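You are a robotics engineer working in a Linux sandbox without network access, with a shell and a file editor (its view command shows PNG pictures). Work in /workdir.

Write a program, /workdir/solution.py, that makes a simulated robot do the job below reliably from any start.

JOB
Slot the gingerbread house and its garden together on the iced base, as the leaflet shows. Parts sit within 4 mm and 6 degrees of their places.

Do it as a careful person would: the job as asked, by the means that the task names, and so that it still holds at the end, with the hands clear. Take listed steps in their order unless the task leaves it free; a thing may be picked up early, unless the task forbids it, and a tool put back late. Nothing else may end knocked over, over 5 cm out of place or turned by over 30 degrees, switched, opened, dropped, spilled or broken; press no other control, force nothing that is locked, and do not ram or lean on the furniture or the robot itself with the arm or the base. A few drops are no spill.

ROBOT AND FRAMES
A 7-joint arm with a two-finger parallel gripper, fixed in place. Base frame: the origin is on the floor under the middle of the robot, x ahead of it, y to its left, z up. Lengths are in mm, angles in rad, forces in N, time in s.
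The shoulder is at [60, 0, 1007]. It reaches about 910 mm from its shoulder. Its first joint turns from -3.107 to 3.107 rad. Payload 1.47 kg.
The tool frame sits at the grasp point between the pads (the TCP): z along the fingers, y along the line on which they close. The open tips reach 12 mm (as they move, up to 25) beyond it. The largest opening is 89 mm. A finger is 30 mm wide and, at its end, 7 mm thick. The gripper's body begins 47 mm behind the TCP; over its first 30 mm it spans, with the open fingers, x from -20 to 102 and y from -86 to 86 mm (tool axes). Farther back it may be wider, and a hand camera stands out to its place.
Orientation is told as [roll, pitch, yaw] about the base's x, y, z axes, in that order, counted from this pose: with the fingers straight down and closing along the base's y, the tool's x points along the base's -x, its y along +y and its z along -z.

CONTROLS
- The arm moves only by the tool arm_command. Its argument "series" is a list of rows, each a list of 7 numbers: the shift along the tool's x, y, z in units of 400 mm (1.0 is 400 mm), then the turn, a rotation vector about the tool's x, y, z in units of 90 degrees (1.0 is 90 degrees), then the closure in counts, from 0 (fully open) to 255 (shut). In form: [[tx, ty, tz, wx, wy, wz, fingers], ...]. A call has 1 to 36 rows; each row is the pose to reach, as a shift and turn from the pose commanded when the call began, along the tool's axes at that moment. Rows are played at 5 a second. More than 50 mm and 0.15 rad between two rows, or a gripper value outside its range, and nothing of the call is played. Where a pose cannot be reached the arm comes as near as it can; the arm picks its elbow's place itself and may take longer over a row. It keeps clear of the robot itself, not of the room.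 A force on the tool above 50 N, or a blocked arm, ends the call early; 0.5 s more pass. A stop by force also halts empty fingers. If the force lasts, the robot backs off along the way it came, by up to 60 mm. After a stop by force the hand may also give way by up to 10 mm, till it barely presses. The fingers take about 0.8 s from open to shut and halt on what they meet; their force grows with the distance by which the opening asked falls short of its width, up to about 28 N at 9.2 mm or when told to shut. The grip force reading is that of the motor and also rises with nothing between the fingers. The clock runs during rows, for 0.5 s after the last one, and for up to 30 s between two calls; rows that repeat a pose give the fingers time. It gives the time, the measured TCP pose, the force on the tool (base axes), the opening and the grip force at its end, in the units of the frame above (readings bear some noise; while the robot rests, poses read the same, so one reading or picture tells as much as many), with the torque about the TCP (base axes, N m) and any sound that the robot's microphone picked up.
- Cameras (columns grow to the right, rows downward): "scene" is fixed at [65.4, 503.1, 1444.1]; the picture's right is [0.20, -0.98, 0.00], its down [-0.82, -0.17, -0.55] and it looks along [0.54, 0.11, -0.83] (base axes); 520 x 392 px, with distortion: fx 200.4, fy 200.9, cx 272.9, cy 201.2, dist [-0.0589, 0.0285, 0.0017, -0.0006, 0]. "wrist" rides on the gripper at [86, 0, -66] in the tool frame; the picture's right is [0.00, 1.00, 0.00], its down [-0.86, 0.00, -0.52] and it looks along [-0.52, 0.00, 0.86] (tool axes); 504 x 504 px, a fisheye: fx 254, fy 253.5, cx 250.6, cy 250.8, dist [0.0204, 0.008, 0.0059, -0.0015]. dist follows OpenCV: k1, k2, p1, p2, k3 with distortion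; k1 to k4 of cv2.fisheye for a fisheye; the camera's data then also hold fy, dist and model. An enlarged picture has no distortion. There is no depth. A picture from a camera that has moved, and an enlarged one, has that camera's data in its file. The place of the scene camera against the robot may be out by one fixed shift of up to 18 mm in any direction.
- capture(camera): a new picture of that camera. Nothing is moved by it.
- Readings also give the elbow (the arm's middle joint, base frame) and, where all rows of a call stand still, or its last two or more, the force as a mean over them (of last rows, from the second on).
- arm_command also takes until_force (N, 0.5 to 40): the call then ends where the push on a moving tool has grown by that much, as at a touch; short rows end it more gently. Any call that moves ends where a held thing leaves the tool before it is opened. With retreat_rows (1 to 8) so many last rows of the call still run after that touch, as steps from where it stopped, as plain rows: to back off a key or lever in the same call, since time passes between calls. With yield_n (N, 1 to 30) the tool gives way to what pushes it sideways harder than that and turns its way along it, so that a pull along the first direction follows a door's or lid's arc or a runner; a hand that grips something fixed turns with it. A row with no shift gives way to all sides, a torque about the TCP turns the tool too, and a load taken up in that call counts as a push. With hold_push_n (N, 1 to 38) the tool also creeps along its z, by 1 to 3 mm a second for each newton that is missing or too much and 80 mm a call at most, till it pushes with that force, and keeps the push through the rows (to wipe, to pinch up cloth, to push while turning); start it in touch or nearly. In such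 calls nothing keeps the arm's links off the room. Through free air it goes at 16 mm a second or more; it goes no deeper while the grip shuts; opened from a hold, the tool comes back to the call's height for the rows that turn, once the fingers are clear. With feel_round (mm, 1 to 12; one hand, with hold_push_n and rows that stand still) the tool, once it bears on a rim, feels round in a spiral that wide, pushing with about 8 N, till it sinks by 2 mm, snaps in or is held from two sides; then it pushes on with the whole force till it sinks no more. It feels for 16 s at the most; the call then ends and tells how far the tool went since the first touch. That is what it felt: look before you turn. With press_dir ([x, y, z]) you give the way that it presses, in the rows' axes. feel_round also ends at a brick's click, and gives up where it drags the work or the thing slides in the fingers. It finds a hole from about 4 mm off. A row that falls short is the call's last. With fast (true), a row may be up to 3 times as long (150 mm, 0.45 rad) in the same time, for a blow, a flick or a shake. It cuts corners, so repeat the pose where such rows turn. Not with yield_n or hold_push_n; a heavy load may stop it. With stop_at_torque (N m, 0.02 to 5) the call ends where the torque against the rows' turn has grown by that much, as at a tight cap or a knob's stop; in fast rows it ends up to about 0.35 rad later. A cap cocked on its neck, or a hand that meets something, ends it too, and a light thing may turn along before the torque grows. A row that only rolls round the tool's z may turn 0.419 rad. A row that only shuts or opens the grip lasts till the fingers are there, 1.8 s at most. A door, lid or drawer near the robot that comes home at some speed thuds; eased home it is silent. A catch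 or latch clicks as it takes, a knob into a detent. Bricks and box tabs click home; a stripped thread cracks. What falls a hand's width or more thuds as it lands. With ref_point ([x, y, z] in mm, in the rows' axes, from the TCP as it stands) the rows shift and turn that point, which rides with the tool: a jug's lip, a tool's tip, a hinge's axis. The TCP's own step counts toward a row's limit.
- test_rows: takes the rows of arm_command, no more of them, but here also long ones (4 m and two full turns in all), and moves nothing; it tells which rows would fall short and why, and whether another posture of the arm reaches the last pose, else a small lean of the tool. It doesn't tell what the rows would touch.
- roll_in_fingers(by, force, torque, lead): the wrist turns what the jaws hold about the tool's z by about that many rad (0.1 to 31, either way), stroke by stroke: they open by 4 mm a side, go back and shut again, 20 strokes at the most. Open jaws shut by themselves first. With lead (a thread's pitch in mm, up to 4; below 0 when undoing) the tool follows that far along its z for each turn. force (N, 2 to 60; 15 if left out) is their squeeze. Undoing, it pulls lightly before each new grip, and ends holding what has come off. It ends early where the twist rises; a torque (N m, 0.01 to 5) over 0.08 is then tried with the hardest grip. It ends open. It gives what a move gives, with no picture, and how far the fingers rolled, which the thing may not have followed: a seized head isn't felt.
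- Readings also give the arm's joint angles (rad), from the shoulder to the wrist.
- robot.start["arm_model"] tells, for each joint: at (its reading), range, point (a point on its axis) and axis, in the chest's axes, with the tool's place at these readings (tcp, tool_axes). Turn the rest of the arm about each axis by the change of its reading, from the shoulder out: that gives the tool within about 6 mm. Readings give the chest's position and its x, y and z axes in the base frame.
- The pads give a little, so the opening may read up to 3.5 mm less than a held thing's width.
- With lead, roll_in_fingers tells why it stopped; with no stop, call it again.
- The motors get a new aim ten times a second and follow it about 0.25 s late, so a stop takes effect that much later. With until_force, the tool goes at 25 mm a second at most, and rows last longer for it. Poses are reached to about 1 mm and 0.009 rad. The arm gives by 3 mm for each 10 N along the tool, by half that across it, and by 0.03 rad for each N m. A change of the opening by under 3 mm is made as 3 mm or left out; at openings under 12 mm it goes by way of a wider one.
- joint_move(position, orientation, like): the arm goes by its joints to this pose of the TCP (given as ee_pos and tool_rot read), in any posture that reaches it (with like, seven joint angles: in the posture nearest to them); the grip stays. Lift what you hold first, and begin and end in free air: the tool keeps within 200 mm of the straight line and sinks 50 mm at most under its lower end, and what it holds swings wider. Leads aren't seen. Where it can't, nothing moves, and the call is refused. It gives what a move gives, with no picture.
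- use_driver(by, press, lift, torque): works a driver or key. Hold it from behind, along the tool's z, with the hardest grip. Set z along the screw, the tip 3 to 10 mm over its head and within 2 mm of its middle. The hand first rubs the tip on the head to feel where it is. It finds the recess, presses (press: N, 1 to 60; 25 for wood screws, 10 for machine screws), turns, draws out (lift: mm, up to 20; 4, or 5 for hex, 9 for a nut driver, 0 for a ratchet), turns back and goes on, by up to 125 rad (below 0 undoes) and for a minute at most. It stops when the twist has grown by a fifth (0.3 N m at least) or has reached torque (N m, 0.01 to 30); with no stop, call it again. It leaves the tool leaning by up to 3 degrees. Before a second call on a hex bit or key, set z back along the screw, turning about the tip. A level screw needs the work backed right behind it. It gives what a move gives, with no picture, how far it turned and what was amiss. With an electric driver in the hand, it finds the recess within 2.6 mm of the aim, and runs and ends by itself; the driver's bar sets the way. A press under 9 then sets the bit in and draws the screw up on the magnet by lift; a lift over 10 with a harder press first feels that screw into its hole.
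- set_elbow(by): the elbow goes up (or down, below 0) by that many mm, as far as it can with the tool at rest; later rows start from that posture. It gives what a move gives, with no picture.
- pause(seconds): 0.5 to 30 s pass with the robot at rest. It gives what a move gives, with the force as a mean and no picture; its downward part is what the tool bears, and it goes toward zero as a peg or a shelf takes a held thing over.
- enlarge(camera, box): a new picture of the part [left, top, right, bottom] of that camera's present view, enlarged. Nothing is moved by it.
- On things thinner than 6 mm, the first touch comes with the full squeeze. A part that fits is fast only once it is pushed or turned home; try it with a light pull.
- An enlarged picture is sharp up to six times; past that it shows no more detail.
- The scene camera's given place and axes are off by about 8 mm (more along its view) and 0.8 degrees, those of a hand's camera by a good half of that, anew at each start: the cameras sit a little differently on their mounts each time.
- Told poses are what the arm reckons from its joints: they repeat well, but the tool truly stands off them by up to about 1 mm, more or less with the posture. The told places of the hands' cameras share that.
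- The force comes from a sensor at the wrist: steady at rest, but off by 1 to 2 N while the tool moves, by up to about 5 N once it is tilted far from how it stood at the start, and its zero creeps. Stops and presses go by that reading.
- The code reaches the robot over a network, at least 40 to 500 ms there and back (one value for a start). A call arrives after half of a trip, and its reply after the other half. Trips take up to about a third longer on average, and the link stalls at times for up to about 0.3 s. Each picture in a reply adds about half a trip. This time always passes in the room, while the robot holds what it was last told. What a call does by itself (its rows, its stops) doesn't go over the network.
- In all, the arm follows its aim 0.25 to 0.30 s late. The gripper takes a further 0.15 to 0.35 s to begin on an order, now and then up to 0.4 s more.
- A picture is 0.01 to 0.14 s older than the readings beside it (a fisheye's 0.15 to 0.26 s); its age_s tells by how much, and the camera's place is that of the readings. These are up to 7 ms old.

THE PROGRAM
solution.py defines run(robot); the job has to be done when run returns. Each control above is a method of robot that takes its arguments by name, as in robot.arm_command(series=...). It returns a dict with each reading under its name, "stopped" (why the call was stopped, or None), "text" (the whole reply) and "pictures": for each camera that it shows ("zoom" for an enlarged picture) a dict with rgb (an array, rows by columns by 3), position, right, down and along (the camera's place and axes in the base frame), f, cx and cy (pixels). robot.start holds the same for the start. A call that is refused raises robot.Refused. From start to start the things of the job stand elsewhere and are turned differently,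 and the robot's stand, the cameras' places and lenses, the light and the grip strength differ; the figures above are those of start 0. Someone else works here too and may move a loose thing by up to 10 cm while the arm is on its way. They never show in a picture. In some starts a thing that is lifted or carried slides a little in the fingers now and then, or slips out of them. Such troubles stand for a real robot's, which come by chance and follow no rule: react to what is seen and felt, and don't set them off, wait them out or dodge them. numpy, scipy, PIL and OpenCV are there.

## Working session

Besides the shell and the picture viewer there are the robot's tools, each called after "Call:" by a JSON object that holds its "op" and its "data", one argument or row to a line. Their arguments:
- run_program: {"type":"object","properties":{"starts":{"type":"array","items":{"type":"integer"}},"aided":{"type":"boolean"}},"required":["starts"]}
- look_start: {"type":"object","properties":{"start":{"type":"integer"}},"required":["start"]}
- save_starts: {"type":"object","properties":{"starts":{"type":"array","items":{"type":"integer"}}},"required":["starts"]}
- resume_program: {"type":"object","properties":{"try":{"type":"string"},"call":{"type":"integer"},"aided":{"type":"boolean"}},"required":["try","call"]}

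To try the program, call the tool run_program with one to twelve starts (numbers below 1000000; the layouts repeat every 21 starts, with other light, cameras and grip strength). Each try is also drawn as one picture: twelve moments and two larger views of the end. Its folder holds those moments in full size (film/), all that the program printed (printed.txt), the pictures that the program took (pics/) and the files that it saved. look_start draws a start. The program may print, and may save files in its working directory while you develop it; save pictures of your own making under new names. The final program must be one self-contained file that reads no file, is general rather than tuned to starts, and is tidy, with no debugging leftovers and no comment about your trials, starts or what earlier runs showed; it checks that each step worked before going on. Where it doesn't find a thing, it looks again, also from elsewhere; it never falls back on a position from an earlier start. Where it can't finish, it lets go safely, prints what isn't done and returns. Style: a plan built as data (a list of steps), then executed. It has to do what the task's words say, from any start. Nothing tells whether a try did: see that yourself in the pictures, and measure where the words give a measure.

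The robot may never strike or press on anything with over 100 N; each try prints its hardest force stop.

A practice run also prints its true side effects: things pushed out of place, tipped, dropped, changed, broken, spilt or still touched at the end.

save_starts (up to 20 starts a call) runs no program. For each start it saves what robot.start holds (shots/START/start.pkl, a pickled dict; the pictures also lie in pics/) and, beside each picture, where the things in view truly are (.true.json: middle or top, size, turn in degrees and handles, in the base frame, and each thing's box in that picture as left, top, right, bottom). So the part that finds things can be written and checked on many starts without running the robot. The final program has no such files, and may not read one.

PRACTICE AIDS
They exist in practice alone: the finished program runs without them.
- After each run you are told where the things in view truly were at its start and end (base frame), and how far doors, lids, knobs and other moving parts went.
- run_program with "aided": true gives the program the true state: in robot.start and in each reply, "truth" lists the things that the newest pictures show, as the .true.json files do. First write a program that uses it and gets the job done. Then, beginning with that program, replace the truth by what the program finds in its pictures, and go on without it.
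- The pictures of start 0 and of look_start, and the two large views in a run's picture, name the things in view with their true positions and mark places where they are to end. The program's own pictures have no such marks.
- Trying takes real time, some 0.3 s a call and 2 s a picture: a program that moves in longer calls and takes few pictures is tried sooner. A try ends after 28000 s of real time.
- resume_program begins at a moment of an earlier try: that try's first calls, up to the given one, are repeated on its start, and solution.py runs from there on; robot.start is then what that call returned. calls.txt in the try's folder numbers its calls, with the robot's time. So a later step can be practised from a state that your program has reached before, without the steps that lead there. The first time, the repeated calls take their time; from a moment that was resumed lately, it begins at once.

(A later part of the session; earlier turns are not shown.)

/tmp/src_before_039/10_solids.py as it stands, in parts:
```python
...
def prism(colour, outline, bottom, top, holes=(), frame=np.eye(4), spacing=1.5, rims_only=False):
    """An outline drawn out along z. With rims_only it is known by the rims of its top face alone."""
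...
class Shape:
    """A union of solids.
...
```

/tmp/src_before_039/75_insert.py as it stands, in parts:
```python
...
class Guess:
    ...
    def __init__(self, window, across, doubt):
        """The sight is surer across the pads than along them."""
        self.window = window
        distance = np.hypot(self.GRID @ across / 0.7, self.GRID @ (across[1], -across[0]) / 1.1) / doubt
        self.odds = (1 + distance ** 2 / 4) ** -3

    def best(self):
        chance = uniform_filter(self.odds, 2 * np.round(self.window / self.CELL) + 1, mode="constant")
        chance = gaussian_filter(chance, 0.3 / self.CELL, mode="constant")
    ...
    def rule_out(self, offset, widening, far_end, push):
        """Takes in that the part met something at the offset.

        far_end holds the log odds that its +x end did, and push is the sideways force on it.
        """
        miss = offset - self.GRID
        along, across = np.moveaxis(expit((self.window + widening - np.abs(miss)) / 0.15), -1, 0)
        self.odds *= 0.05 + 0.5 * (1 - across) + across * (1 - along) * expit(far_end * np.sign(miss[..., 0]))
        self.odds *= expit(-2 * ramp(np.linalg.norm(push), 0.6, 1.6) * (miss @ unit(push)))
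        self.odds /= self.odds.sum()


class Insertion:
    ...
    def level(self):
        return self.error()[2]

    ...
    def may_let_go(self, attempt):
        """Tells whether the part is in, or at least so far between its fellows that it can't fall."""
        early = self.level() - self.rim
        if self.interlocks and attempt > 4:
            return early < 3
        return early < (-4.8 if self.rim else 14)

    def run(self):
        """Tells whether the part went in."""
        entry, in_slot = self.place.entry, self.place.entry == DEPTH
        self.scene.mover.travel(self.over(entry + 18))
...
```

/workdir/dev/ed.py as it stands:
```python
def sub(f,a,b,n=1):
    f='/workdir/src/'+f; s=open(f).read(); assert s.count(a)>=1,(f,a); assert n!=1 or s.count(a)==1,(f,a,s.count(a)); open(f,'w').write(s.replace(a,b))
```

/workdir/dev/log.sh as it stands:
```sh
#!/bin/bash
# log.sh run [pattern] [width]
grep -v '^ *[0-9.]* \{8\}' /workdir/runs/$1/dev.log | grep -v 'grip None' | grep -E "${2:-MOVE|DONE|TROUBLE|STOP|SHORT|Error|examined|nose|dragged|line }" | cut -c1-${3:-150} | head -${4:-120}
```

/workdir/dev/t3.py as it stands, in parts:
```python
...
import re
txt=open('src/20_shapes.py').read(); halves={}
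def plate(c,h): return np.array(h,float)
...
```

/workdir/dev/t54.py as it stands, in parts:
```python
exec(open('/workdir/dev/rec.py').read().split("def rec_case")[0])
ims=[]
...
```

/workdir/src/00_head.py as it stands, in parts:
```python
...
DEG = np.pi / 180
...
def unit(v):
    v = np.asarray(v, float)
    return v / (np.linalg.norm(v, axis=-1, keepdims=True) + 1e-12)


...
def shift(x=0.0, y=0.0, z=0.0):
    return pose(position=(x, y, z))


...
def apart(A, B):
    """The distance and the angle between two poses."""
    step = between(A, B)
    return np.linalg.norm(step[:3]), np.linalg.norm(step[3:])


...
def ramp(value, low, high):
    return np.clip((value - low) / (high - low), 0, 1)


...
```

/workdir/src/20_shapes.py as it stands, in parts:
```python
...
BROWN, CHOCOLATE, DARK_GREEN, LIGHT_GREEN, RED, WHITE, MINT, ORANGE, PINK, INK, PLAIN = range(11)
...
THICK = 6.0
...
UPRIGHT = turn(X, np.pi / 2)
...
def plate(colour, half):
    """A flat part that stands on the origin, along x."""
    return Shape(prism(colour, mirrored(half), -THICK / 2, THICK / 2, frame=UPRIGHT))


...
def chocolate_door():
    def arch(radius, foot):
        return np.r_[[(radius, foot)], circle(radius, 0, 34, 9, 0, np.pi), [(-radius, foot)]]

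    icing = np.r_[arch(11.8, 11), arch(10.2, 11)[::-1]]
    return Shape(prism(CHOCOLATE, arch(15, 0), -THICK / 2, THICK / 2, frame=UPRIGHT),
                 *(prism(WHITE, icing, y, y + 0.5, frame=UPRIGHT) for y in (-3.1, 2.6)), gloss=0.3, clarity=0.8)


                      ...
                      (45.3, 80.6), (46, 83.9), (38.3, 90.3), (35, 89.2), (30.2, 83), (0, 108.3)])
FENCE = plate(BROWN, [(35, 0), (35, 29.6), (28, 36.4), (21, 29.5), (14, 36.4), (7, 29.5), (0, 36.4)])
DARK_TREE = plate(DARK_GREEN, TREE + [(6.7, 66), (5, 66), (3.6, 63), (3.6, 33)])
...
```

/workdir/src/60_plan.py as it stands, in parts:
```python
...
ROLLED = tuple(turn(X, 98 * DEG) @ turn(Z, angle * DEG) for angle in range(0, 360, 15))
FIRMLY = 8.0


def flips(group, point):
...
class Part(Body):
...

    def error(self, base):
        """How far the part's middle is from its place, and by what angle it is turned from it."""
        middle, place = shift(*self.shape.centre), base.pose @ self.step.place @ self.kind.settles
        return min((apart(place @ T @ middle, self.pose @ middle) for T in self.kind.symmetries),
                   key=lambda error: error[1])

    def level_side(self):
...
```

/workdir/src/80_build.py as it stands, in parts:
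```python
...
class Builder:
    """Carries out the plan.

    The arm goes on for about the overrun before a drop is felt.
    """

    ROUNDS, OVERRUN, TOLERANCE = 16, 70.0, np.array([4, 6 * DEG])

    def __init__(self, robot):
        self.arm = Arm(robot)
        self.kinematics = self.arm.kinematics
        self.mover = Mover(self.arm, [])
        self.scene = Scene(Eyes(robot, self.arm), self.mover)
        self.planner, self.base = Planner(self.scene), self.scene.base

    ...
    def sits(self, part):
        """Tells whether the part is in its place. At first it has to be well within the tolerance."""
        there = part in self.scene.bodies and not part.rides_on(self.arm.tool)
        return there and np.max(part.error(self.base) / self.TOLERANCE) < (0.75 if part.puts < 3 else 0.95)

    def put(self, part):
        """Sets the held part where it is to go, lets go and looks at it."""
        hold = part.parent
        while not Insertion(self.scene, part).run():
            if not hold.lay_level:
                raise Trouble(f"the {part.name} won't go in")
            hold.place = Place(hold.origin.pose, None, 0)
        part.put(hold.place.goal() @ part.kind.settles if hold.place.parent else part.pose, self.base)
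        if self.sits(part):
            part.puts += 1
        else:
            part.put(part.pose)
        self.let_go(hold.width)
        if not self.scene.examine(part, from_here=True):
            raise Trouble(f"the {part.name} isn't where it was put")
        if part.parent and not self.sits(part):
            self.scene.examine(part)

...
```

View /workdir/v/a.png

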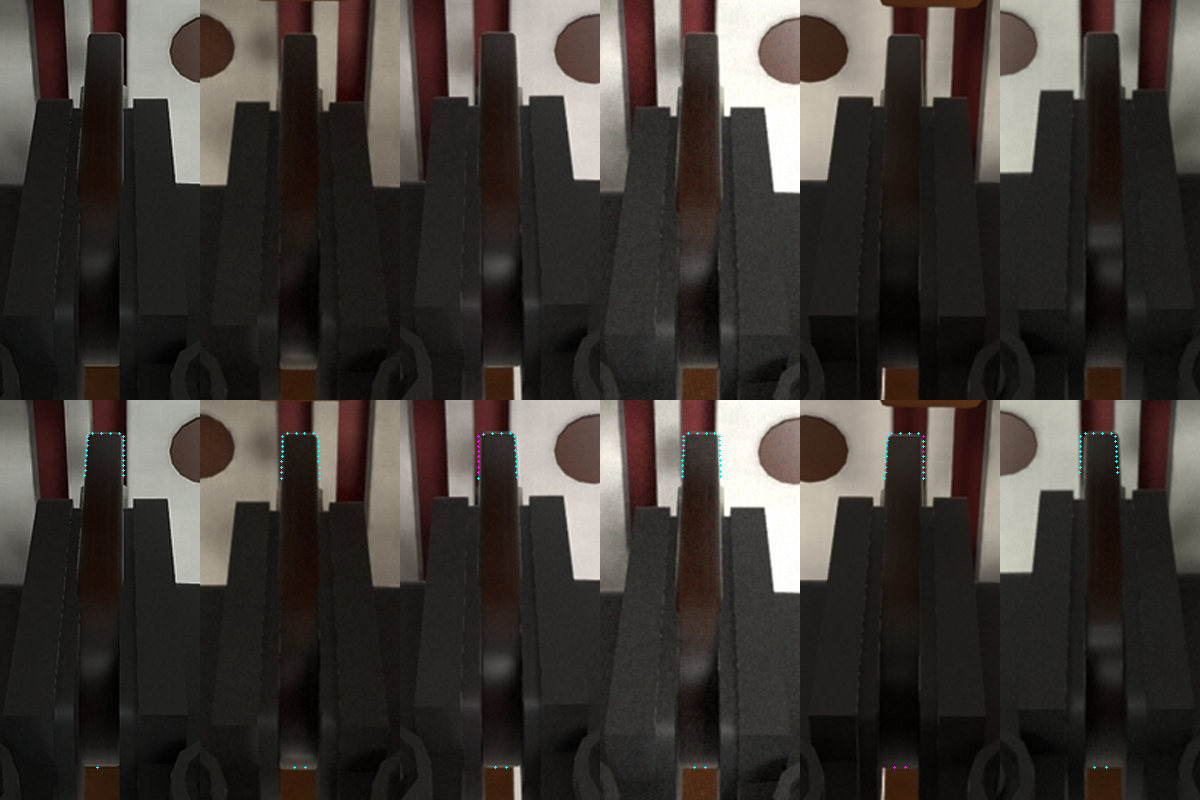

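```bash
cd /workdir && for r in runs/03[5-9]_start*; do awk -v r=$r '/ MOVE /{on=($0~/roof/); n=0} on&&/PROBE/{p=$0; n++} on&&/examined/&&p{sub(/.*at/,"",p); sub(/F.*/,"",p); e=$0; sub(/.*examined/,"",e); sub(/TRUE.*/,"",e); print substr(r,6), n, p, e; p=""}' $r/dev.log; done | sed -E 's/ +/ /g' | cut -c1-130 | head -70
```

```text
035_start0 1 [-0.08 0.09 -1.41 -0.01 0.11 0.05] True [-0.3 0.4 -0.6 0.3 0.3 -0.1] 
035_start0 1 [-0.28 -0.39 -1.36 -0.07 0.02 0.04] True [ 0.3 -0.2 -1. 0.3 1.7 -0.7] 
035_start3 1 [ 0.07 -0.18 -1.76 0.11 -0.15 0.15] True [-0.3 -0.2 -1. 0. 0. 0. ] 
035_start3 2 [ 0.16 1.56 -1.39 -0.05 -0. 0.05] True [ 0.2 0.9 -0.3 -1. -0.5 -0.6] 
038_start21 6 [-0.45 2.63 8.37 0.04 -0.09 0.23] True [ 170.8 31.7 -236.2 1.6 40. 4.2] 
038_start21 7 [-0.08 -0.26 -1.34 -0.26 -0.03 -0.28] True [-0.4 -0.3 -0.9 0.2 -0.1 -0. ] 
038_start21 1 [-0.26 0.19 -1.67 -0.48 -0.25 0.04] True [ 0.3 0.7 -0.7 0.1 1.7 -0.4] 
038_start22 1 [ 0.23 0.44 -1.27 -0.2 -0.03 0.07] True [ 0.2 0.9 -0.5 0. -0.1 0.2] 
038_start22 1 [ 0.03 -0.74 0.53 -0.15 0.08 -0.11] True [ 0.4 -0.8 0.1 -0.1 0.8 0.1] 
038_start25 5 [-1.37 -0.86 5.99 0.16 0.07 -0.04] True [-0.5 -0.8 -0.7 0.1 0.6 -0.1] 
038_start25 1 [ 0.37 -0.21 5.95 0.19 0.3 -0.07] True [-0.5 -0.5 0.3 0.3 -1. 0. ] 
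038_start26 1 [ 0.24 -0.11 3.93 -0.11 -0.21 -0.17] True [-0.3 0.4 3.7 5.2 -0.3 0.2] 
038_start26 5 [ 1.61 1.77 5.75 -0.42 0.15 -0.1 ] True [ 0.3 0.3 -0.4 -0. -0.4 -0.1] 
038_start26 1 [ 0.29 -0.44 -1.33 -0.04 -0.15 0.32] True [ 0.5 0.1 -0.5 0.2 -1.4 0.1] 
038_start27 1 [ 0.01 0.22 -1.2 -0.13 -0.22 -0.04] True [ 0.2 0.2 -0.8 -0.5 0.9 0.5] 
038_start27 1 [ 0.89 0.69 1.46 0.06 -0.31 0.01] True [ 0.3 0.1 -0.4 0.2 -1. -0.3] 
038_start29 4 [ 1.7 -2.15 5. 0.12 0.11 -0.28] True [ 0.2 -0.8 -0.8 0.3 -0.1 0.2] 
038_start29 2 [-0.63 0.83 -0.78 0.11 0.18 0.25] True [ 0. -1.2 -0.4 -0.6 0.4 0.5] 
039_start44 6 [ 0.63 -0.82 6.98 -0. -0.08 -0.01] True [209.5 54.7 83.2 0.5 -40. -1.2] 
039_start44 12 [ 1.98 -0.12 5.69 -0.1 0.01 0.14] False [ 0. -0. -0. 0. 0. 0.] 
039_start44 20 [-0.66 1.43 3.25 0.2 -0.08 -0.18] False [-0. 0. -0. -0. -0. -0.] 
039_start44 24 [-1.22 0.46 6.06 -0.08 0.05 0.14] False [ 0. 0. -0. -0. 0. -0.] 
039_start44 47 [ 0.28 -3.5 6.07 0.39 0.36 -0.3 ] False [ 0. 0. -0. 0. 0. -0.] 
039_start46 2 [-0.69 0.91 -0.62 -0.16 -0.14 0.33] True [-0.2 1. -0.6 0.4 0.6 -0.5] 
039_start46 1 [ 0.8 -0.04 5.56 0.13 0.21 -0.15] True [-0. 0.2 0. -0.1 -1.1 -0.5] 
039_start48 1 [-0.05 -0.24 -1.1 -0.08 0.06 -0.16] True [ 0.3 0.8 -1.6 -0.4 -1.4 0.2] 
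039_start48 1 [ 0.41 -0.06 -1.15 0.12 -0.01 -0.02] True [-0.3 0.7 -0.2 0.6 -0.5 -0. ] 
039_start49 2 [-0.15 -0.77 -1.01 -0.22 -0.01 -0.33] True [ 0.2 0.7 -1.2 0.1 -1. 0.1] 
039_start49 2 [-1.03 0.58 4.77 -0.19 0.2 0.09] True [0.2 0.6 0.3 0.5 0.8 0.1] 
039_start50 1 [ 0.28 -0.58 -1.06 -0.21 -0.2 -0.24] True [-0.3 0.1 -0.6 0. -0.8 0.1] 
039_start50 1 [-0.04 0.36 -1.91 0.09 -0.13 0.06] True [-0.1 -0.3 -0.2 -0.2 0.4 -0.1] 
039_start52 2 [-0.7 1.27 5.96 0.23 -0. -0.13] True [-0.2 0.9 4.1 0.6 9.8 -0.2] 
039_start52 10 [ 2.34 1.39 -1.78 0.04 -0.21 -0.31] True [ 0.5 0.6 -0.5 0.2 -0.1 -0.2] 
039_start52 1 [ 0.13 -0.16 0.44 -0.26 -0.02 -0.28] True [-0.3 -0.6 0.3 -0. -0.2 0.1] 
```

```bash
cd /workdir && for r in runs/03[89]_start*; do awk -v r=$r '/ MOVE /{on=($0~/gable/)} /INSPECT/{on=0} on&&/examined True/{e=$0} on&&/DONE/{sub(/.*examined True/,"",e); print substr(r,6), $3, e}' $r/dev.log; done | sed -E 's/ +/ /g' | cut -c1-130 | head -40; cat dev/probes.py | head -30; python3 dev/probes.py 38
```

```text
038_start21 back [-0.5 0.7 -0.1 0.1 0. 0. ] TRUE [-0.3 -0.6 -0.2] yaw -0.6 tilt 0
038_start21 front [ 0.5 0.9 -0.3 0.6 -0.3 -0.3] TRUE [-1. -1. 0.] yaw -0.2 tilt 0
038_start22 back [ 0.6 -0.5 0.1 -0.5 -0. 0.1] TRUE [ 0.1 0.9 -0.1] yaw 0.2 tilt 0
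038_start22 front [ 0.2 -0. 0.1 0.2 -0. -0.7] TRUE [-0.7 -0.4 0. ] yaw 1.0 tilt 0
038_start23 front [ 0.4 -0.1 -0.2 -0.1 -0.3 -0.5] TRUE [-1.2 0.8 0.5] yaw 0.2 tilt 0
038_start24 front [ 0.4 -1.4 -0.3 -0.4 0. 0.2] TRUE [-0.2 1.2 1.3] yaw 0.0 tilt 0
038_start25 back [-0.7 1.1 0.1 0.3 -0.1 0. ] TRUE [ 0.2 -0.2 0.1] yaw -0.5 tilt 0
038_start25 front [ 0.3 0.5 0. 0.3 -0. 0.2] TRUE [0.9 0.2 0.2] yaw -0.7 tilt 0
038_start26 back [ 0.1 0.6 -0. 0.2 -0.1 -0.4] TRUE [-0.5 -0. -0.2] yaw -0.4 tilt 0
038_start26 front [ 0. 0.9 -0.2 0.2 0.1 -0. ] TRUE [-0.8 -1.2 0. ] yaw 0.2 tilt 0
038_start27 back [-0.5 0.7 0.3 0.4 0.1 -0. ] TRUE [ 0. -1.4 0. ] yaw 0.2 tilt 0
038_start27 front [-0. 0.9 0.5 0.5 0.1 -0.3] TRUE [-0.5 -1.3 -0.2] yaw 0.4 tilt 0
038_start28 front [ 0.8 1.5 -0.4 0.6 -0. -0.5] TRUE [ 1. -1. 1.7] yaw 0.3 tilt 0
038_start29 back [-0.1 -0.9 -0.1 -0.4 0.1 0.2] TRUE [ 0.6 -0.1 -0.4] yaw -0.4 tilt 0
038_start29 front [ 0.5 0.5 0.1 0.1 -0.2 -0.7] TRUE [-0.6 0.5 -0.6] yaw 0.5 tilt 0
039_start42 front [-0.2 0.4 -0.1 0. -0. 0.1] TRUE [-0.9 -1.9 0.4] yaw 0.5 tilt 0
039_start44 back [-1.1 -0.6 0. -0. 1.1 -0. ] TRUE [ 0. -0.7 0.1] yaw -0.2 tilt 1
039_start44 front [ 0.9 1.8 -1.1 0.4 -0.9 -0.7] TRUE [ 0.1 -2. 1.2] yaw 0.5 tilt 0
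039_start46 back [ 0.5 -1.2 0. -0.3 0.1 0. ] TRUE [-0.3 -0.5 -0.6] yaw -0.8 tilt 0
039_start46 front [-0.2 -0.1 -0.1 0.1 -0.1 -0.5] TRUE [ 0.3 -0.3 -0.5] yaw -0.4 tilt 0
039_start48 back [-0.6 -1.1 0.2 -0.4 0. 0.2] TRUE [0.1 0.7 0.3] yaw -0.1 tilt 0
039_start48 front [ 0.2 0.1 0.4 -0.3 -0.1 0.4] TRUE [-0.2 -0.6 0. ] yaw -0.2 tilt 0
039_start49 back [-0.7 -1.9 -0.2 -0.6 -0.1 0.9] TRUE [-1.3 1.3 1.6] yaw -1.2 tilt 0
039_start49 front [ 0.7 0.2 -0.1 -0. -0.1 -0.9] TRUE [ 0.6 -0.7 1.5] yaw 0.7 tilt 0
039_start50 back [ 0.2 -0.3 0.1 -0.1 -0.1 0.5] TRUE [-0.7 0.5 0.4] yaw -0.2 tilt 0
039_start50 front [ 0. 0.7 0. 0.1 -0.2 0. ] TRUE [0. 0.4 0.5] yaw 0.3 tilt 0
039_start52 back [-0. 0.8 0.2 0.5 -0. -0.1] TRUE [-0.1 -1.5 -1.1] yaw 0.4 tilt 0
039_start52 front [ 0.1 0.1 -0.2 0.4 -0. 0.2] TRUE [-0.2 -1.6 -0.7] yaw 0.2 tilt 0
import re,glob,sys,numpy as np
np.set_printoptions(precision=1,suppress=True,linewidth=200)
def vec(s): return [np.array(list(map(float,x.split()))) for x in re.findall(r'\[([-0-9.e+ ]*)\]',s)]
INS=[]
for f in sorted(glob.glob('/workdir/runs/0[3-9][0-9]_start*/dev.log')):
    run=f.split('/')[-2]
    if int(run[:3])<int(sys.argv[1]): continue
    cur=[];name='x';tr=None
    for l in open(f):
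        if ' MOVE ' in l: name=l.split('MOVE ')[1].strip()
        if ' closed ' in l or 'TROUBLE' in l or 'examined' in l:
            if cur: INS.append((run,name,cur,'examined' in l))
            cur=[]
        if ' held ' in l and 'TRUE' in l: tr=vec(l.split('TRUE')[1])[0]
        if 'PROBE' in l:
            v=vec(l); cur.append((float(l.split()[0]),v[0],v[1],v[2],float(l.split()[-1])))
if __name__=='__main__':
    from collections import defaultdict
    st=defaultdict(list)
    for run,name,c,ok in INS: st[' '.join(name.split()[-2:]) if 'tree' in name and False else name.replace('left ','').replace('right ','').replace('back ','').replace('front ','')].append(len(c) if ok else -len(c))
    for k,v in st.items():
        v=np.array(v); print('%-16s n %3d first %.2f'%(k,len(v),np.mean(v==1)),sorted(v[v!=1].tolist()))
    rows=[]
    for run,name,c,ok in INS:
        if ok and len(c)>1 and c[-1][2][2]<3:
            for t,o,at,F,end in c[:-1]:
                if 5<at[2]<10.5: rows.append((run,name,c[-1][2][:2]-at[:2],F,end))
    print(len(rows))
    for lo,hi in((0,.6),(.6,1),(1,1.6),(1.6,9)):
        r=[(m@F[:2]/np.linalg.norm(F[:2])) for _,n,m,F,e in rows if lo<=np.linalg.norm(F[:2])<hi and 'snow' not in n and 'cane' not in n]
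side wall        n  37 first 0.62 [2, 2, 2, 2, 2, 2, 2, 2, 2, 2, 2, 3, 3, 4]
door             n  19 first 0.32 [-14, 2, 2, 2, 2, 2, 2, 3, 3, 3, 4, 4, 12]
gable            n  32 first 0.53 [-14, -6, 2, 2, 2, 2, 2, 3, 3, 3, 4, 5, 6, 6, 14]
snowman          n  17 first 0.53 [2, 2, 2, 2, 2, 3, 3, 4]
roof panel       n  31 first 0.48 [-14, 2, 2, 2, 2, 2, 4, 4, 4, 5, 6, 6, 6, 8, 8, 9]
chimney          n  11 first 1.00 []
dark tree half   n  36 first 0.58 [-14, -14, -14, -14, -14, -14, -14, -14, -14, -14, 2, 2, 3, 4, 7]
light tree half  n  28 first 0.96 [2]
candy cane       n  30 first 0.77 [-14, -14, -1, -1, 3, 3, 4]
fence            n  21 first 0.57 [2, 2, 2, 2, 3, 3, 3, 3, 3]
98
0 0.6 plates [-2.5 -1.7 -1.6 -1.5 -1.1 -1.1 -0.8 -0.8 -0.8 -0.7 -0.4 -0.4 -0.2 -0.  -0.   0.   0.1  0.3  0.4  0.5  0.5  0.6  0.6  1.   1.   1.   1.1  1.1  1.1  1.1  1.2  1.2  1.3  1.5  2.2] round [-0.7  1.1]
0.6 1 plates [-1.1 -0.9 -0.8 -0.7 -0.6 -0.5 -0.3 -0.1  0.1  0.1  0.4  0.6  0.7  0.7  0.8  0.8  0.9  0.9  1.1  2.3] round [0.5 0.7 0.8 0.9 1.1 1.3]
1 1.6 plates [0.1 0.2 0.3 0.4 0.5 0.8 0.8 0.9 0.9 1.2 1.3 1.3 1.3 1.5 1.9 2.4] round [0.1 0.7 1.2 1.9]
1.6 9 plates [-1.2 -0.6 -0.5  0.3  0.3  0.5  0.5  0.9  1.2  1.2  1.3  1.6] round [0.2 0.7 0.8]
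end 0 0.5 [-1.8 -0.9 -0.6 -0.  -0.  -0.  -0.  -0.  -0.  -0.  -0.  -0.   0.  -0.   0.3  0.6  1.   1.2  1.3  1.4  1.5]
end 0.5 1.2 [0.2 0.5 0.5 0.6 0.6 0.8 0.8 0.9 0.9 0.9 1.  1.1 1.1 1.1 1.4 1.5 1.9 2.2]
end 1.2 3 [-1.  -0.8 -0.6 -0.1  0.5  0.6  0.6  0.7  0.8  0.8  0.9  0.9  0.9  0.9  1.   1.   1.1  1.1  1.1  1.1  1.1  1.1  1.2  1.2  1.2  1.2  1.3  1.3  1.3  1.3  1.3  1.3  1.4  1.5  1.5  1.6  1.6  1.6  1.6
  1.8  2.   2.3  2.3  2.4]
final offsets
side wall [(1.2, -0.3), (-0.8, -0.3), (-0.6, 0.4), (-0.5, -0.8), (2.1, -0.4), (1.5, 0.5), (-1.1, 0.2), (-0.8, -0.3), (-0.2, 0.2), (-0.5, 0.2), (-0.9, -0.2), (-0.6, 0.2), (1.1, 0.0), (1.2, 0.2)]
door [(1.0, 0.5), (1.0, 0.2), (0.4, 0.2), (0.1, 0.2), (1.6, 0.1), (0.4, 0.0), (0.6, -0.1), (-2.2, 0.4), (1.4, 0.1), (0.8, -0.0), (1.2, 0.6), (0.7, 0.0)]
gable [(-0.6, 1.1), (-1.0, -0.0), (0.3, -1.6), (-0.2, -0.1), (0.1, -0.2), (-1.5, -0.2), (-1.2, -0.2), (0.0, 0.4), (2.0, -0.2), (1.8, 0.8), (-0.8, -0.1), (-1.5, 0.5), (0.1, -0.2)]
snowman [(-1.2, -0.6), (0.0, -0.6), (0.1, -1.4), (-0.1, -0.9), (-0.5, -0.7), (-0.9, -0.5), (1.2, -0.9), (0.2, -0.9)]
roof panel [(-0.4, 2.6), (-1.4, -0.9), (1.6, 1.8), (1.7, -2.2), (-0.6, 0.8), (0.6, -0.8), (2.0, -0.1), (-0.7, 1.4), (-1.2, 0.5), (0.3, -3.5), (-0.7, 0.9), (-0.2, -0.8), (-1.0, 0.6), (-0.7, 1.3), (2.3, 1.4)]
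chimney []
dark tree half [(-0.2, 0.2), (-1.8, 0.2), (-1.4, 0.2), (-1.2, 0.1), (0.0, -0.6)]
light tree half [(-0.7, -0.4)]
candy cane [(-0.4, 0.3), (1.1, 0.5), (0.4, -1.0)]
fence [(-1.4, 0.0), (-0.8, -0.8), (-0.7, -0.1), (-0.2, 0.3), (-1.6, 0.1), (-1.4, 0.4), (-0.3, -0.0), (-0.6, 0.5), (-0.9, -0.0)]
```

```bash
cd /workdir && python3 - <<'E'
import sys; sys.path.insert(0,'/workdir/dev')
from ed import sub
sub('20_shapes.py','''    icing = np.r_[arch(11.8, 11), arch(10.2, 11)[::-1]]
    return Shape(prism(CHOCOLATE, arch(15, 0), -THICK / 2, THICK / 2, frame=UPRIGHT),''','''    outline, icing = np.r_[[(13.8, 0)], arch(15, 1.2), [(-13.8, 0)]], np.r_[arch(11.8, 11), arch(10.2, 11)[::-1]]
    return Shape(prism(CHOCOLATE, outline, -THICK / 2, THICK / 2, frame=UPRIGHT),''')
sub('20_shapes.py','FENCE = plate(BROWN, [(35, 0), (35, 29.6),','FENCE = plate(BROWN, [(33.8, 0), (35, 1.2), (35, 29.6),')
sub('60_plan.py','''    def error(self, base):
        """How far the part's middle is from its place, and by what angle it is turned from it."""
        middle, place = shift(*self.shape.centre), base.pose @ self.step.place @ self.kind.settles
        return min((apart(place @ T @ middle, self.pose @ middle) for T in self.kind.symmetries),
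                   key=lambda error: error[1])
''','''    def home(self, base):
        """Its pose in its place, turned the way that is nearest to how it is."""
        place = base.pose @ self.step.place @ self.kind.settles
        return min((place @ T for T in self.kind.symmetries), key=lambda T: apart(T, self.pose)[1])

    def error(self, base):
        """How far the part is from its place, or turned from it, as a share of the tolerance."""
        middle = shift(*self.shape.centre)
        return np.max(apart(self.home(base) @ middle, self.pose @ middle) / TOLERANCE)
''')
sub('60_plan.py','FIRMLY = 8.0\n','FIRMLY = 8.0\nTOLERANCE = np.array([4, 6 * DEG])\n')
sub('80_build.py','ROUNDS, OVERRUN, TOLERANCE = 16, 70.0, np.array([4, 6 * DEG])','ROUNDS, OVERRUN = 16, 70.0')
sub('80_build.py','np.max(part.error(self.base) / self.TOLERANCE) <','part.error(self.base) <')
sub('80_build.py','''        if self.sits(part):
            part.put(part.pose, self.base)

    def work_off''','''        if self.sits(part):
            part.put(part.home(self.base) if part.error(self.base) < 0.5 else part.pose, self.base)

    def work_off''')
sub('75_insert.py','''        self.odds = (1 + distance ** 2 / 4) ** -3

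    def best(self):
        chance = uniform_filter(self.odds, 2''','''        self.odds, self.hints = (1 + distance ** 2 / 4) ** -3, 1.0

    def best(self):
        chance = uniform_filter(self.odds * (0.15 + self.hints), 2''')
sub('75_insert.py','''        self.odds *= expit(-2 * ramp(np.linalg.norm(push), 0.6, 1.6) * (miss @ unit(push)))
        self.odds /= self.odds.sum()
''','''        self.odds /= self.odds.sum()
        self.hints *= np.minimum(1, 2 * expit(-2 * ramp(np.linalg.norm(push), 0.6, 1.6) * (miss @ unit(push))))
''')
sub('75_insert.py','''        """Tells whether the part is in, or at least so far between its fellows that it can't fall."""
        early = self.level() - self.rim
        if self.interlocks and attempt > 4:
            return early < 3
        return early < (-4.8 if self.rim else 14)
''','''        """Tells whether the part is in, or at least so far between its fellows that it can't fall.

        With each touch it may creep up in the fingers, so later it has to go deeper.
        """
        early = self.level() - self.rim
        if self.interlocks and attempt > 4:
            return early < 3
        return early < (14 if not self.rim else -4.8 if attempt < 3 else -7.2)
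''')
E
./build.sh; dev/log.sh 039_start45 "." 170 2000 | tail -40 | sed -E 's/ +/ /g'
```

```text
1374.7 fit337 0.2s door 177/0.58
1374.7 fit338 0.2s door 175/0.62
1374.7 fit339 0.2s door 176/0.62
1374.7 RECOGNISE (np.True_, np.True_) [ 902. -382. 754.] [1062.8 -429.4 747.7] [ 0.6 -0.8 -0.06] 
1374.7 Traceback (most recent call last):
 File "solution.py", line 2709, in run
 try: _run(robot)
 File "solution.py", line 2608, in run
 builder.build()
 ~~~~~~~~~~~~~^^
 File "solution.py", line 2586, in build
 self.work_off()
 ~~~~~~~~~~~~~^^
 File "solution.py", line 2781, in _work_on
 else: self.advance(part)
 File "solution.py", line 2689, in _adv2
 _adv(self, part)
 ~~~~^^^^^^^^^^^^
 File "solution.py", line 2557, in advance
 self.search(part)
 ~~~~~~~~~~~^^^^^^
 File "solution.py", line 2545, in search
 if not self.scene.find(part):
 File "solution.py", line 2054, in find
 if self.identify(part, point):
 ~~~~~~~~~~~~~^^^^^^^^^^^^^
 File "solution.py", line 2101, in identify
 if self.examine(part):
 ~~~~~~~~~~~~^^^^^^
 File "solution.py", line 2660, in g
 r = f(self, *a, **k); after(self, a, k, r); return r
 File "solution.py", line 1990, in examine
 return bool(self.look_round(part, from_here))
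 File "solution.py", line 2014, in look_round
 fit = self.fit(views, self.load(board) if board else [part], free, 6)
 File "solution.py", line 1833, in fit
 return Fit(views, bodies, free, self.bodies, reach, level | (priors or {}))
 File "solution.py", line 2637, in _fit2
 ims = [_draw(v, self.outlines) for v in views[:4]]; h = max(i.shape[0] for i in ims)
ValueError: max() iterable argument is empty
```

```bash
cd /workdir && dev/log.sh 039_start45 "MOVE|DONE|TROUBLE|examined|RECOG|oddit|misfit|inspected|closed|grip \(|measured" 190 2000 | sed -E 's/ +/ /g; s/np\.//g; s/array//g' | awk '$1>330' | head -70; tail -12 runs/039_start45/printed.txt | cut -c1-300
```

```text
 514.3 TROUBLE the door won't go in
 858.9 examined True [-0.8 -0.6 0.5 -0.6 2.7 -0.9] TRUE [13.2 0.7 0.5] yaw 0.7 tilt 63
 858.9 DONE door [-0.84 -0.64 0.51 -0.61 2.66 -0.89] rounds 2
 858.9 MOVE back gable
 858.9 grip (([ 0., 0., 66.]), ([-1., 0., 0.]), 'lean 0 0 cost 0.1', 'w', float64(6.0), 'to', ([-0., 80., -9.])) 0.3s
 871.9 measured True TRUE [-0.9 -0.1 0.7] yaw 0.1 tilt 0
 875.3 measured True TRUE [0.7 0.2 0.7] yaw 0.2 tilt 0
 881.2 closed 5.1 F 20.7 joints [ 0.9 0.99 0.42 1.05 -0.38 1.18 -0.89]
 887.4 TROUBLE the arm didn't get through
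 903.5 examined False [-247.7 24.7 -2.7 -0.4 0. -4.3] 
 927.3 RECOGNISE (True_, True_) [353. 622. 767.] [370.7 598.2 813.3] [ 0. -0. 1.] TRUE [0.1 0.7 0.7] yaw -0.6 tilt 0
 952.9 examined True [218.9 -21.9 8.4 -0.5 -0.4 -14.8] TRUE [ 0.1 -0.7 0.3] yaw -1.4 tilt 0
 957.4 misfits base ['door']
 967.0 examined False [-0.8 -0.6 0.5 -0.6 2.7 -0.9] TRUE [12.8 1.6 0.5] yaw 0.6 tilt 63
 980.0 examined False [-0.8 -0.6 0.5 -0.6 2.7 -0.9] TRUE [12.8 1.6 0.5] yaw 0.6 tilt 63
 980.0 inspected door False
 989.2 misfits rack []
 989.2 MOVE door
1002.4 RECOGNISE (True_, False_) [420. 358. 767.] [408.9 385.7 783.8] [-0.22 0.65 -0.73] TRUE [-8.1 5.3 17.9] yaw -89.7 tilt 63
1020.5 RECOGNISE (True_, False_) [409. 386. 784.] [411.4 395.1 779. ] [0.59 0.77 0.25] TRUE [ -8.9 11.1 -24.4] yaw -31.8 tilt 63
1042.8 RECOGNISE (True_, False_) [411. 395. 779.] [407. 383.6 781.9] [0.3 0.74 0.61] TRUE [ 2.1 5.3 -17.1] yaw -78.5 tilt 63
1067.1 oddities [[738.0, -188.0, 767.0], [-142.0, 684.0, 767.0], [982.0, 24.0, 767.0], [-258.0, 792.0, 767.0], [854.0, -312.0, 767.0], [-206.0, 788.0, 767.0]]
1084.3 RECOGNISE (True_, False_) [429. 365. 767.] [414.6 358.7 774.2] [-0.78 0.23 -0.58] TRUE [ 4.2 2. -8. ] yaw 22.8 tilt 63
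1107.6 RECOGNISE (True_, False_) [415. 359. 774.] [410.6 363.5 776. ] [-0.96 -0.19 0.19] TRUE [ 1. -2.2 2.5] yaw 49.2 tilt 63
1130.2 RECOGNISE (True_, False_) [411. 364. 776.] [418.8 371.1 783.8] [0.36 0.85 0.39] TRUE [ 4.9 -10.5 -1.4] yaw 80.6 tilt 63
1161.8 RECOGNISE (True_, False_) [670. 159. 767.] [582.5 297.5 750.5] [-0.81 -0.5 0.3 ] 
1181.8 RECOGNISE (True_, False_) [582. 298. 750.] [599.2 297.2 782. ] [0.25 0.29 0.92] 
1204.5 RECOGNISE (True_, False_) [599. 297. 782.] [595.8 295.2 763.3] [-0.52 0.85 -0.05] 
1236.2 RECOGNISE (True_, False_) [223. 610. 767.] [163.3 679.8 779.3] [-0.45 0.07 -0.89] 
1259.9 RECOGNISE (True_, False_) [163. 680. 779.] [194.7 629.1 788.6] [-0.59 0.1 0.8 ] 
1293.5 RECOGNISE (True_, False_) [195. 629. 789.] [196. 630. 789.3] [-0.35 0.2 0.91] 
1331.5 RECOGNISE (True_, False_) [ 738. -188. 767.] [ 888.6 -366.4 764.1] [ 0.37 0.38 -0.85] 
1352.7 RECOGNISE (True_, False_) [ 889. -366. 764.] [ 902. -382.4 753.8] [ 0.88 -0.44 -0.18] 
1374.7 RECOGNISE (True_, True_) [ 902. -382. 754.] [1062.8 -429.4 747.7] [ 0.6 -0.8 -0.06] 
EXC ValueError('max() iterable argument is empty')
```

```bash
cd /workdir && grep -n "clarity\|matched" dev/t49.py | cut -c1-220; dev/log.sh 039_start46 "MOVE|DONE|TROUBLE|examined|RECOG|misfit|inspected|closed|grip \(|STOP|SHORT|UNTANG|elbow|jump|SLID" 200 2000 | sed -E 's/ +/ /g; s/np\.//g; s/array//g; s/float64//' | awk '$1>1330' | head -75
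```

```text
18:            out.append('%s '%name.split()[-1][:4]+'|'.join('%d:%.0f'%(len(o.points),100*o.matched().mean()/p.shape.clarity) for o in fit.outlines if o.body is p))
1332.8 elbow [ 0.03 -0.51 -0.81 2.92 0.14 0.53 0.74] [-0.27 -0.41 -0.43 2.9 0.49 0.58 0.5 ] 6.3s
1343.3 RECOGNISE (True_, True_) [ 474. -144. 768.] [ 465.7 -132.3 764.2] [-0.16 0.99 0.07] TRUE [-0.6 -0.3 0.3] yaw 1.6 tilt 90
1370.5 examined True [-196.9 -21.4 12. 38.1 -103.9 -103.9] TRUE [-0.4 -0.4 0.5] yaw 0.9 tilt 90
1374.0 misfits base ['left side wall', 'right side wall', 'door', 'back gable', 'front gable', 'left dark tree half', 'right dark tree half']
1374.0 inspected left side wall True
1374.0 inspected right side wall True
1388.1 examined True [-0.1 0.8 0.5 0.1 -0.1 0.4] TRUE [-0.7 -1.2 -1.4] yaw -0.3 tilt 0
1388.1 inspected door True
1388.1 inspected back gable True
1388.1 inspected front gable True
1388.1 inspected left dark tree half True
1397.9 examined True [-0.2 0.2 -0.6 -0.2 -0.2 3.8] TRUE [0.3 0.7 0.2] yaw -3.7 tilt 0
1397.9 inspected right dark tree half True
1408.2 misfits tray ['right candy cane']
1420.1 examined True [229.4 14. -2.5 0.1 1.2 -1.1] TRUE [-1. 0.7 -0.1] yaw 2.2 tilt 2
1420.1 inspected right candy cane False
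1420.1 grip (([ 0., 26., 42.]), ([ 0. , 0.6, -0.8]), 'lean 35 55 cost 19.4', 'w', (8.0), 'to', ([-34., -58., -9.])) 0.4s
1431.5 elbow [ 0.47 -0.56 -1.22 2.65 0.14 0.59 -1.51] [ 0.06 -0.28 -0.78 2.62 0.65 0.71 -1.89] 2.0s
1440.1 closed 7.9 F 27.5 joints [ 0.25 0.19 -0.76 2.52 1.32 0.71 -2.34]
1449.0 SHORT [-0.97 -5.76 1.62 -0.22 0.72 4.85] [ 0.76 -0.07 -0.22 3.04 0.62 -0.79 -3.07] s allow a turn about the tool's z of: [6.109, 0.0] chest position: [0.0, -0.1, 1006.9] chest axes: [[1.
1449.9 SHORT [-59.17 -13.29 -35.74 -0.82 1.73 10.23] [ 0.49 -0.06 0.05 3.04 0.62 -0.79 -3.06] s allow a turn about the tool's z of: [6.109, 0.0] chest position: [0.0, -0.1, 1006.9] chest axes
1457.0 jump True [ 0.16 -0.24 0.04 1.79 0.01 1.59 -0.01]
1457.0 UNTANGLED [ 0.16 -0.24 0.04 1.79 0.01 1.59 -0.01]
1485.0 STOP stopped in row 10: the force on the tool changed by as much as was ask [-0.3, -0.2, 1.5] w 7.9
1487.2 SHORT [ 0. 0. 45. 0.11 -0. -0. ] [-1.27 -1.71 1.84 2.93 -0.39 -1.2 -1.18] allow a turn about the tool's z of: [0.0, -2.094] chest position: [0.0, -0.1, 1006.9] chest axes: [[1.
1488.9 elbow [-1.27 -1.71 1.84 2.93 -0.39 -1.2 -1.18] [-1.27 -1.71 1.84 2.93 -0.39 -1.2 -1.18] 1.7s
1490.0 SHORT [ 24.11 101.11 72.35 -42.22 -14.79 -81.41] [-1.27 -1.71 1.84 2.93 -0.39 -1.2 -1.18] allow a turn about the tool's z of: [0.0, -2.094] chest position: [0.0, -0.1, 1006.9] chest axes
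1491.0 SHORT [289.1 -5.8 189.48 0. 0. 0. ] [-1.27 -1.71 1.84 2.93 -0.39 -1.2 -1.18] allow a turn about the tool's z of: [0.0, -2.094] chest position: [0.0, -0.1, 1006.9] chest axes
1491.0 UNTANGLED [-1.27 -1.71 1.84 2.93 -0.39 -1.2 -1.18]
1492.0 elbow [-1.27 -1.71 1.84 2.93 -0.39 -1.2 -1.18] [-1.27 -1.71 1.84 2.93 -0.39 -1.2 -1.18] 1.0s
1493.1 SHORT [ 24.11 101.11 72.35 -42.22 -14.79 -81.41] [-1.27 -1.71 1.84 2.93 -0.39 -1.2 -1.18] allow a turn about the tool's z of: [0.0, -2.094] chest position: [0.0, -0.1, 1006.9] chest axes
1494.1 SHORT [289.1 -5.8 189.48 0. 0. 0. ] [-1.27 -1.71 1.84 2.93 -0.39 -1.2 -1.18] allow a turn about the tool's z of: [0.0, -2.094] chest position: [0.0, -0.1, 1006.9] chest axes
1494.1 UNTANGLED [-1.27 -1.71 1.84 2.93 -0.39 -1.2 -1.18]
1495.1 elbow [-1.27 -1.71 1.84 2.93 -0.39 -1.2 -1.18] [-1.27 -1.71 1.84 2.93 -0.39 -1.2 -1.18] 1.0s
1496.2 SHORT [ 24.11 101.11 72.35 -42.22 -14.79 -81.41] [-1.27 -1.71 1.84 2.93 -0.39 -1.2 -1.18] allow a turn about the tool's z of: [0.0, -2.094] chest position: [0.0, -0.1, 1006.9] chest axes
1496.2 TROUBLE the arm didn't get through
1497.3 elbow [-1.27 -1.71 1.84 2.93 -0.39 -1.2 -1.18] [-1.27 -1.71 1.84 2.93 -0.39 -1.2 -1.18] 1.1s
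1498.4 SHORT [ 38.83 95.49 72.35 -33.75 -25.25 -48.13] [-1.27 -1.71 1.84 2.93 -0.39 -1.2 -1.18] allow a turn about the tool's z of: [0.0, -2.094] chest position: [0.0, -0.1, 1006.9] chest axes
1499.4 SHORT [289.1 -5.8 189.48 0. 0. 0. ] [-1.27 -1.71 1.84 2.93 -0.39 -1.2 -1.18] allow a turn about the tool's z of: [0.0, -2.094] chest position: [0.0, -0.1, 1006.9] chest axes
1499.4 UNTANGLED [-1.27 -1.71 1.84 2.93 -0.39 -1.2 -1.18]
1500.4 elbow [-1.27 -1.71 1.84 2.93 -0.39 -1.2 -1.18] [-1.27 -1.71 1.84 2.93 -0.39 -1.2 -1.18] 1.0s
1501.5 SHORT [ 38.83 95.49 72.35 -33.75 -25.25 -48.13] [-1.27 -1.71 1.84 2.93 -0.39 -1.2 -1.18] allow a turn about the tool's z of: [0.0, -2.094] chest position: [0.0, -0.1, 1006.9] chest axes
1502.6 SHORT [289.1 -5.8 189.48 0. 0. 0. ] [-1.27 -1.71 1.84 2.93 -0.39 -1.2 -1.18] allow a turn about the tool's z of: [0.0, -2.094] chest position: [0.0, -0.1, 1006.9] chest axes
1502.6 UNTANGLED [-1.27 -1.71 1.84 2.93 -0.39 -1.2 -1.18]
1503.5 elbow [-1.27 -1.71 1.84 2.93 -0.39 -1.2 -1.18] [-1.27 -1.71 1.84 2.93 -0.39 -1.2 -1.18] 0.9s
1504.7 SHORT [ 38.83 95.49 72.35 -33.75 -25.25 -48.13] [-1.27 -1.71 1.84 2.93 -0.39 -1.2 -1.18] allow a turn about the tool's z of: [0.0, -2.094] chest position: [0.0, -0.1, 1006.9] chest axes
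1504.7 TROUBLE the arm didn't get through
1505.7 SHORT [289.1 -5.8 189.48 0. 0. 0. ] [-1.27 -1.71 1.84 2.93 -0.39 -1.2 -1.18] allow a turn about the tool's z of: [0.0, -2.094] chest position: [0.0, -0.1, 1006.9] chest axes
1505.7 UNTANGLED [-1.27 -1.71 1.84 2.93 -0.39 -1.2 -1.18]
1506.7 elbow [-1.27 -1.71 1.84 2.93 -0.39 -1.2 -1.18] [-1.27 -1.71 1.84 2.93 -0.39 -1.2 -1.18] 1.0s
1507.8 SHORT [ 54.12 99.33 72.35 -23.91 -33.28 -14.68] [-1.27 -1.71 1.84 2.93 -0.39 -1.2 -1.18] allow a turn about the tool's z of: [0.0, -2.094] chest position: [0.0, -0.1, 1006.9] chest axes
1508.8 SHORT [289.1 -5.8 189.48 0. 0. 0. ] [-1.27 -1.71 1.84 2.93 -0.39 -1.2 -1.18] allow a turn about the tool's z of: [0.0, -2.094] chest position: [0.0, -0.1, 1006.9] chest axes
1508.8 UNTANGLED [-1.27 -1.71 1.84 2.93 -0.39 -1.2 -1.18]
1509.8 elbow [-1.27 -1.71 1.84 2.93 -0.39 -1.2 -1.18] [-1.27 -1.71 1.84 2.93 -0.39 -1.2 -1.18] 1.0s
1510.9 SHORT [ 54.12 99.33 72.35 -23.91 -33.28 -14.68] [-1.27 -1.71 1.84 2.93 -0.39 -1.2 -1.18] allow a turn about the tool's z of: [0.0, -2.094] chest position: [0.0, -0.1, 1006.9] chest axes
1511.9 SHORT [289.1 -5.8 189.48 0. 0. 0. ] [-1.27 -1.71 1.84 2.93 -0.39 -1.2 -1.18] allow a turn about the tool's z of: [0.0, -2.094] chest position: [0.0, -0.1, 1006.9] chest axes
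1511.9 UNTANGLED [-1.27 -1.71 1.84 2.93 -0.39 -1.2 -1.18]
1512.9 elbow [-1.27 -1.71 1.84 2.93 -0.39 -1.2 -1.18] [-1.27 -1.71 1.84 2.93 -0.39 -1.2 -1.18] 1.0s
1514.0 SHORT [ 54.12 99.33 72.35 -23.91 -33.28 -14.68] [-1.27 -1.71 1.84 2.93 -0.39 -1.2 -1.18] allow a turn about the tool's z of: [0.0, -2.094] chest position: [0.0, -0.1, 1006.9] chest axes
1514.0 TROUBLE the arm didn't get through
1515.1 elbow [-1.27 -1.71 1.84 2.93 -0.39 -1.2 -1.18] [-1.27 -1.71 1.84 2.93 -0.39 -1.2 -1.18] 1.1s
1516.2 SHORT [ 11.1 38.34 100.32 -24.98 -24.64 -138.36] [-1.27 -1.71 1.84 2.93 -0.39 -1.2 -1.18] allow a turn about the tool's z of: [0.0, -2.094] chest position: [0.0, -0.1, 1006.9] ches
1517.2 SHORT [289.1 -5.8 189.48 0. 0. 0. ] [-1.27 -1.71 1.84 2.93 -0.39 -1.2 -1.18] allow a turn about the tool's z of: [0.0, -2.094] chest position: [0.0, -0.1, 1006.9] chest axes
1517.2 UNTANGLED [-1.27 -1.71 1.84 2.93 -0.39 -1.2 -1.18]
1518.2 elbow [-1.27 -1.71 1.84 2.93 -0.39 -1.2 -1.18] [-1.27 -1.71 1.84 2.93 -0.39 -1.2 -1.18] 1.0s
1519.6 SHORT [ 11.1 38.34 100.32 -24.98 -24.64 -138.36] [-1.27 -1.71 1.84 2.93 -0.39 -1.2 -1.18] allow a turn about the tool's z of: [0.0, -2.094] chest position: [0.0, -0.1, 1006.9] ches
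1520.7 SHORT [289.1 -5.8 189.48 0. 0. 0. ] [-1.27 -1.71 1.84 2.93 -0.39 -1.2 -1.18] allow a turn about the tool's z of: [0.0, -2.094] chest position: [0.0, -0.1, 1006.9] chest axes
1520.7 UNTANGLED [-1.27 -1.71 1.84 2.93 -0.39 -1.2 -1.18]
1521.6 elbow [-1.27 -1.71 1.84 2.93 -0.39 -1.2 -1.18] [-1.27 -1.71 1.84 2.93 -0.39 -1.2 -1.18] 0.9s
1522.9 SHORT [ 11.1 38.34 100.32 -24.98 -24.64 -138.36] [-1.27 -1.71 1.84 2.93 -0.39 -1.2 -1.18] allow a turn about the tool's z of: [0.0, -2.094] chest position: [0.0, -0.1, 1006.9] ches
1522.9 TROUBLE the arm didn't get through
1523.9 SHORT [289.1 -5.8 189.48 0. 0. 0. ] [-1.27 -1.71 1.84 2.93 -0.39 -1.2 -1.18] allow a turn about the tool's z of: [0.0, -2.094] chest position: [0.0, -0.1, 1006.9] chest axes
1523.9 UNTANGLED [-1.27 -1.71 1.84 2.93 -0.39 -1.2 -1.18]
1525.0 elbow [-1.27 -1.71 1.84 2.93 -0.39 -1.2 -1.18] [-1.27 -1.71 1.84 2.93 -0.39 -1.2 -1.18] 1.1s
1526.1 SHORT [ -25.24 32.34 95.99 -22.78 -21.81 -139.83] [-1.27 -1.71 1.84 2.93 -0.39 -1.2 -1.18] allow a turn about the tool's z of: [0.0, -2.094] chest position: [0.0, -0.1, 1006.9] ches
```

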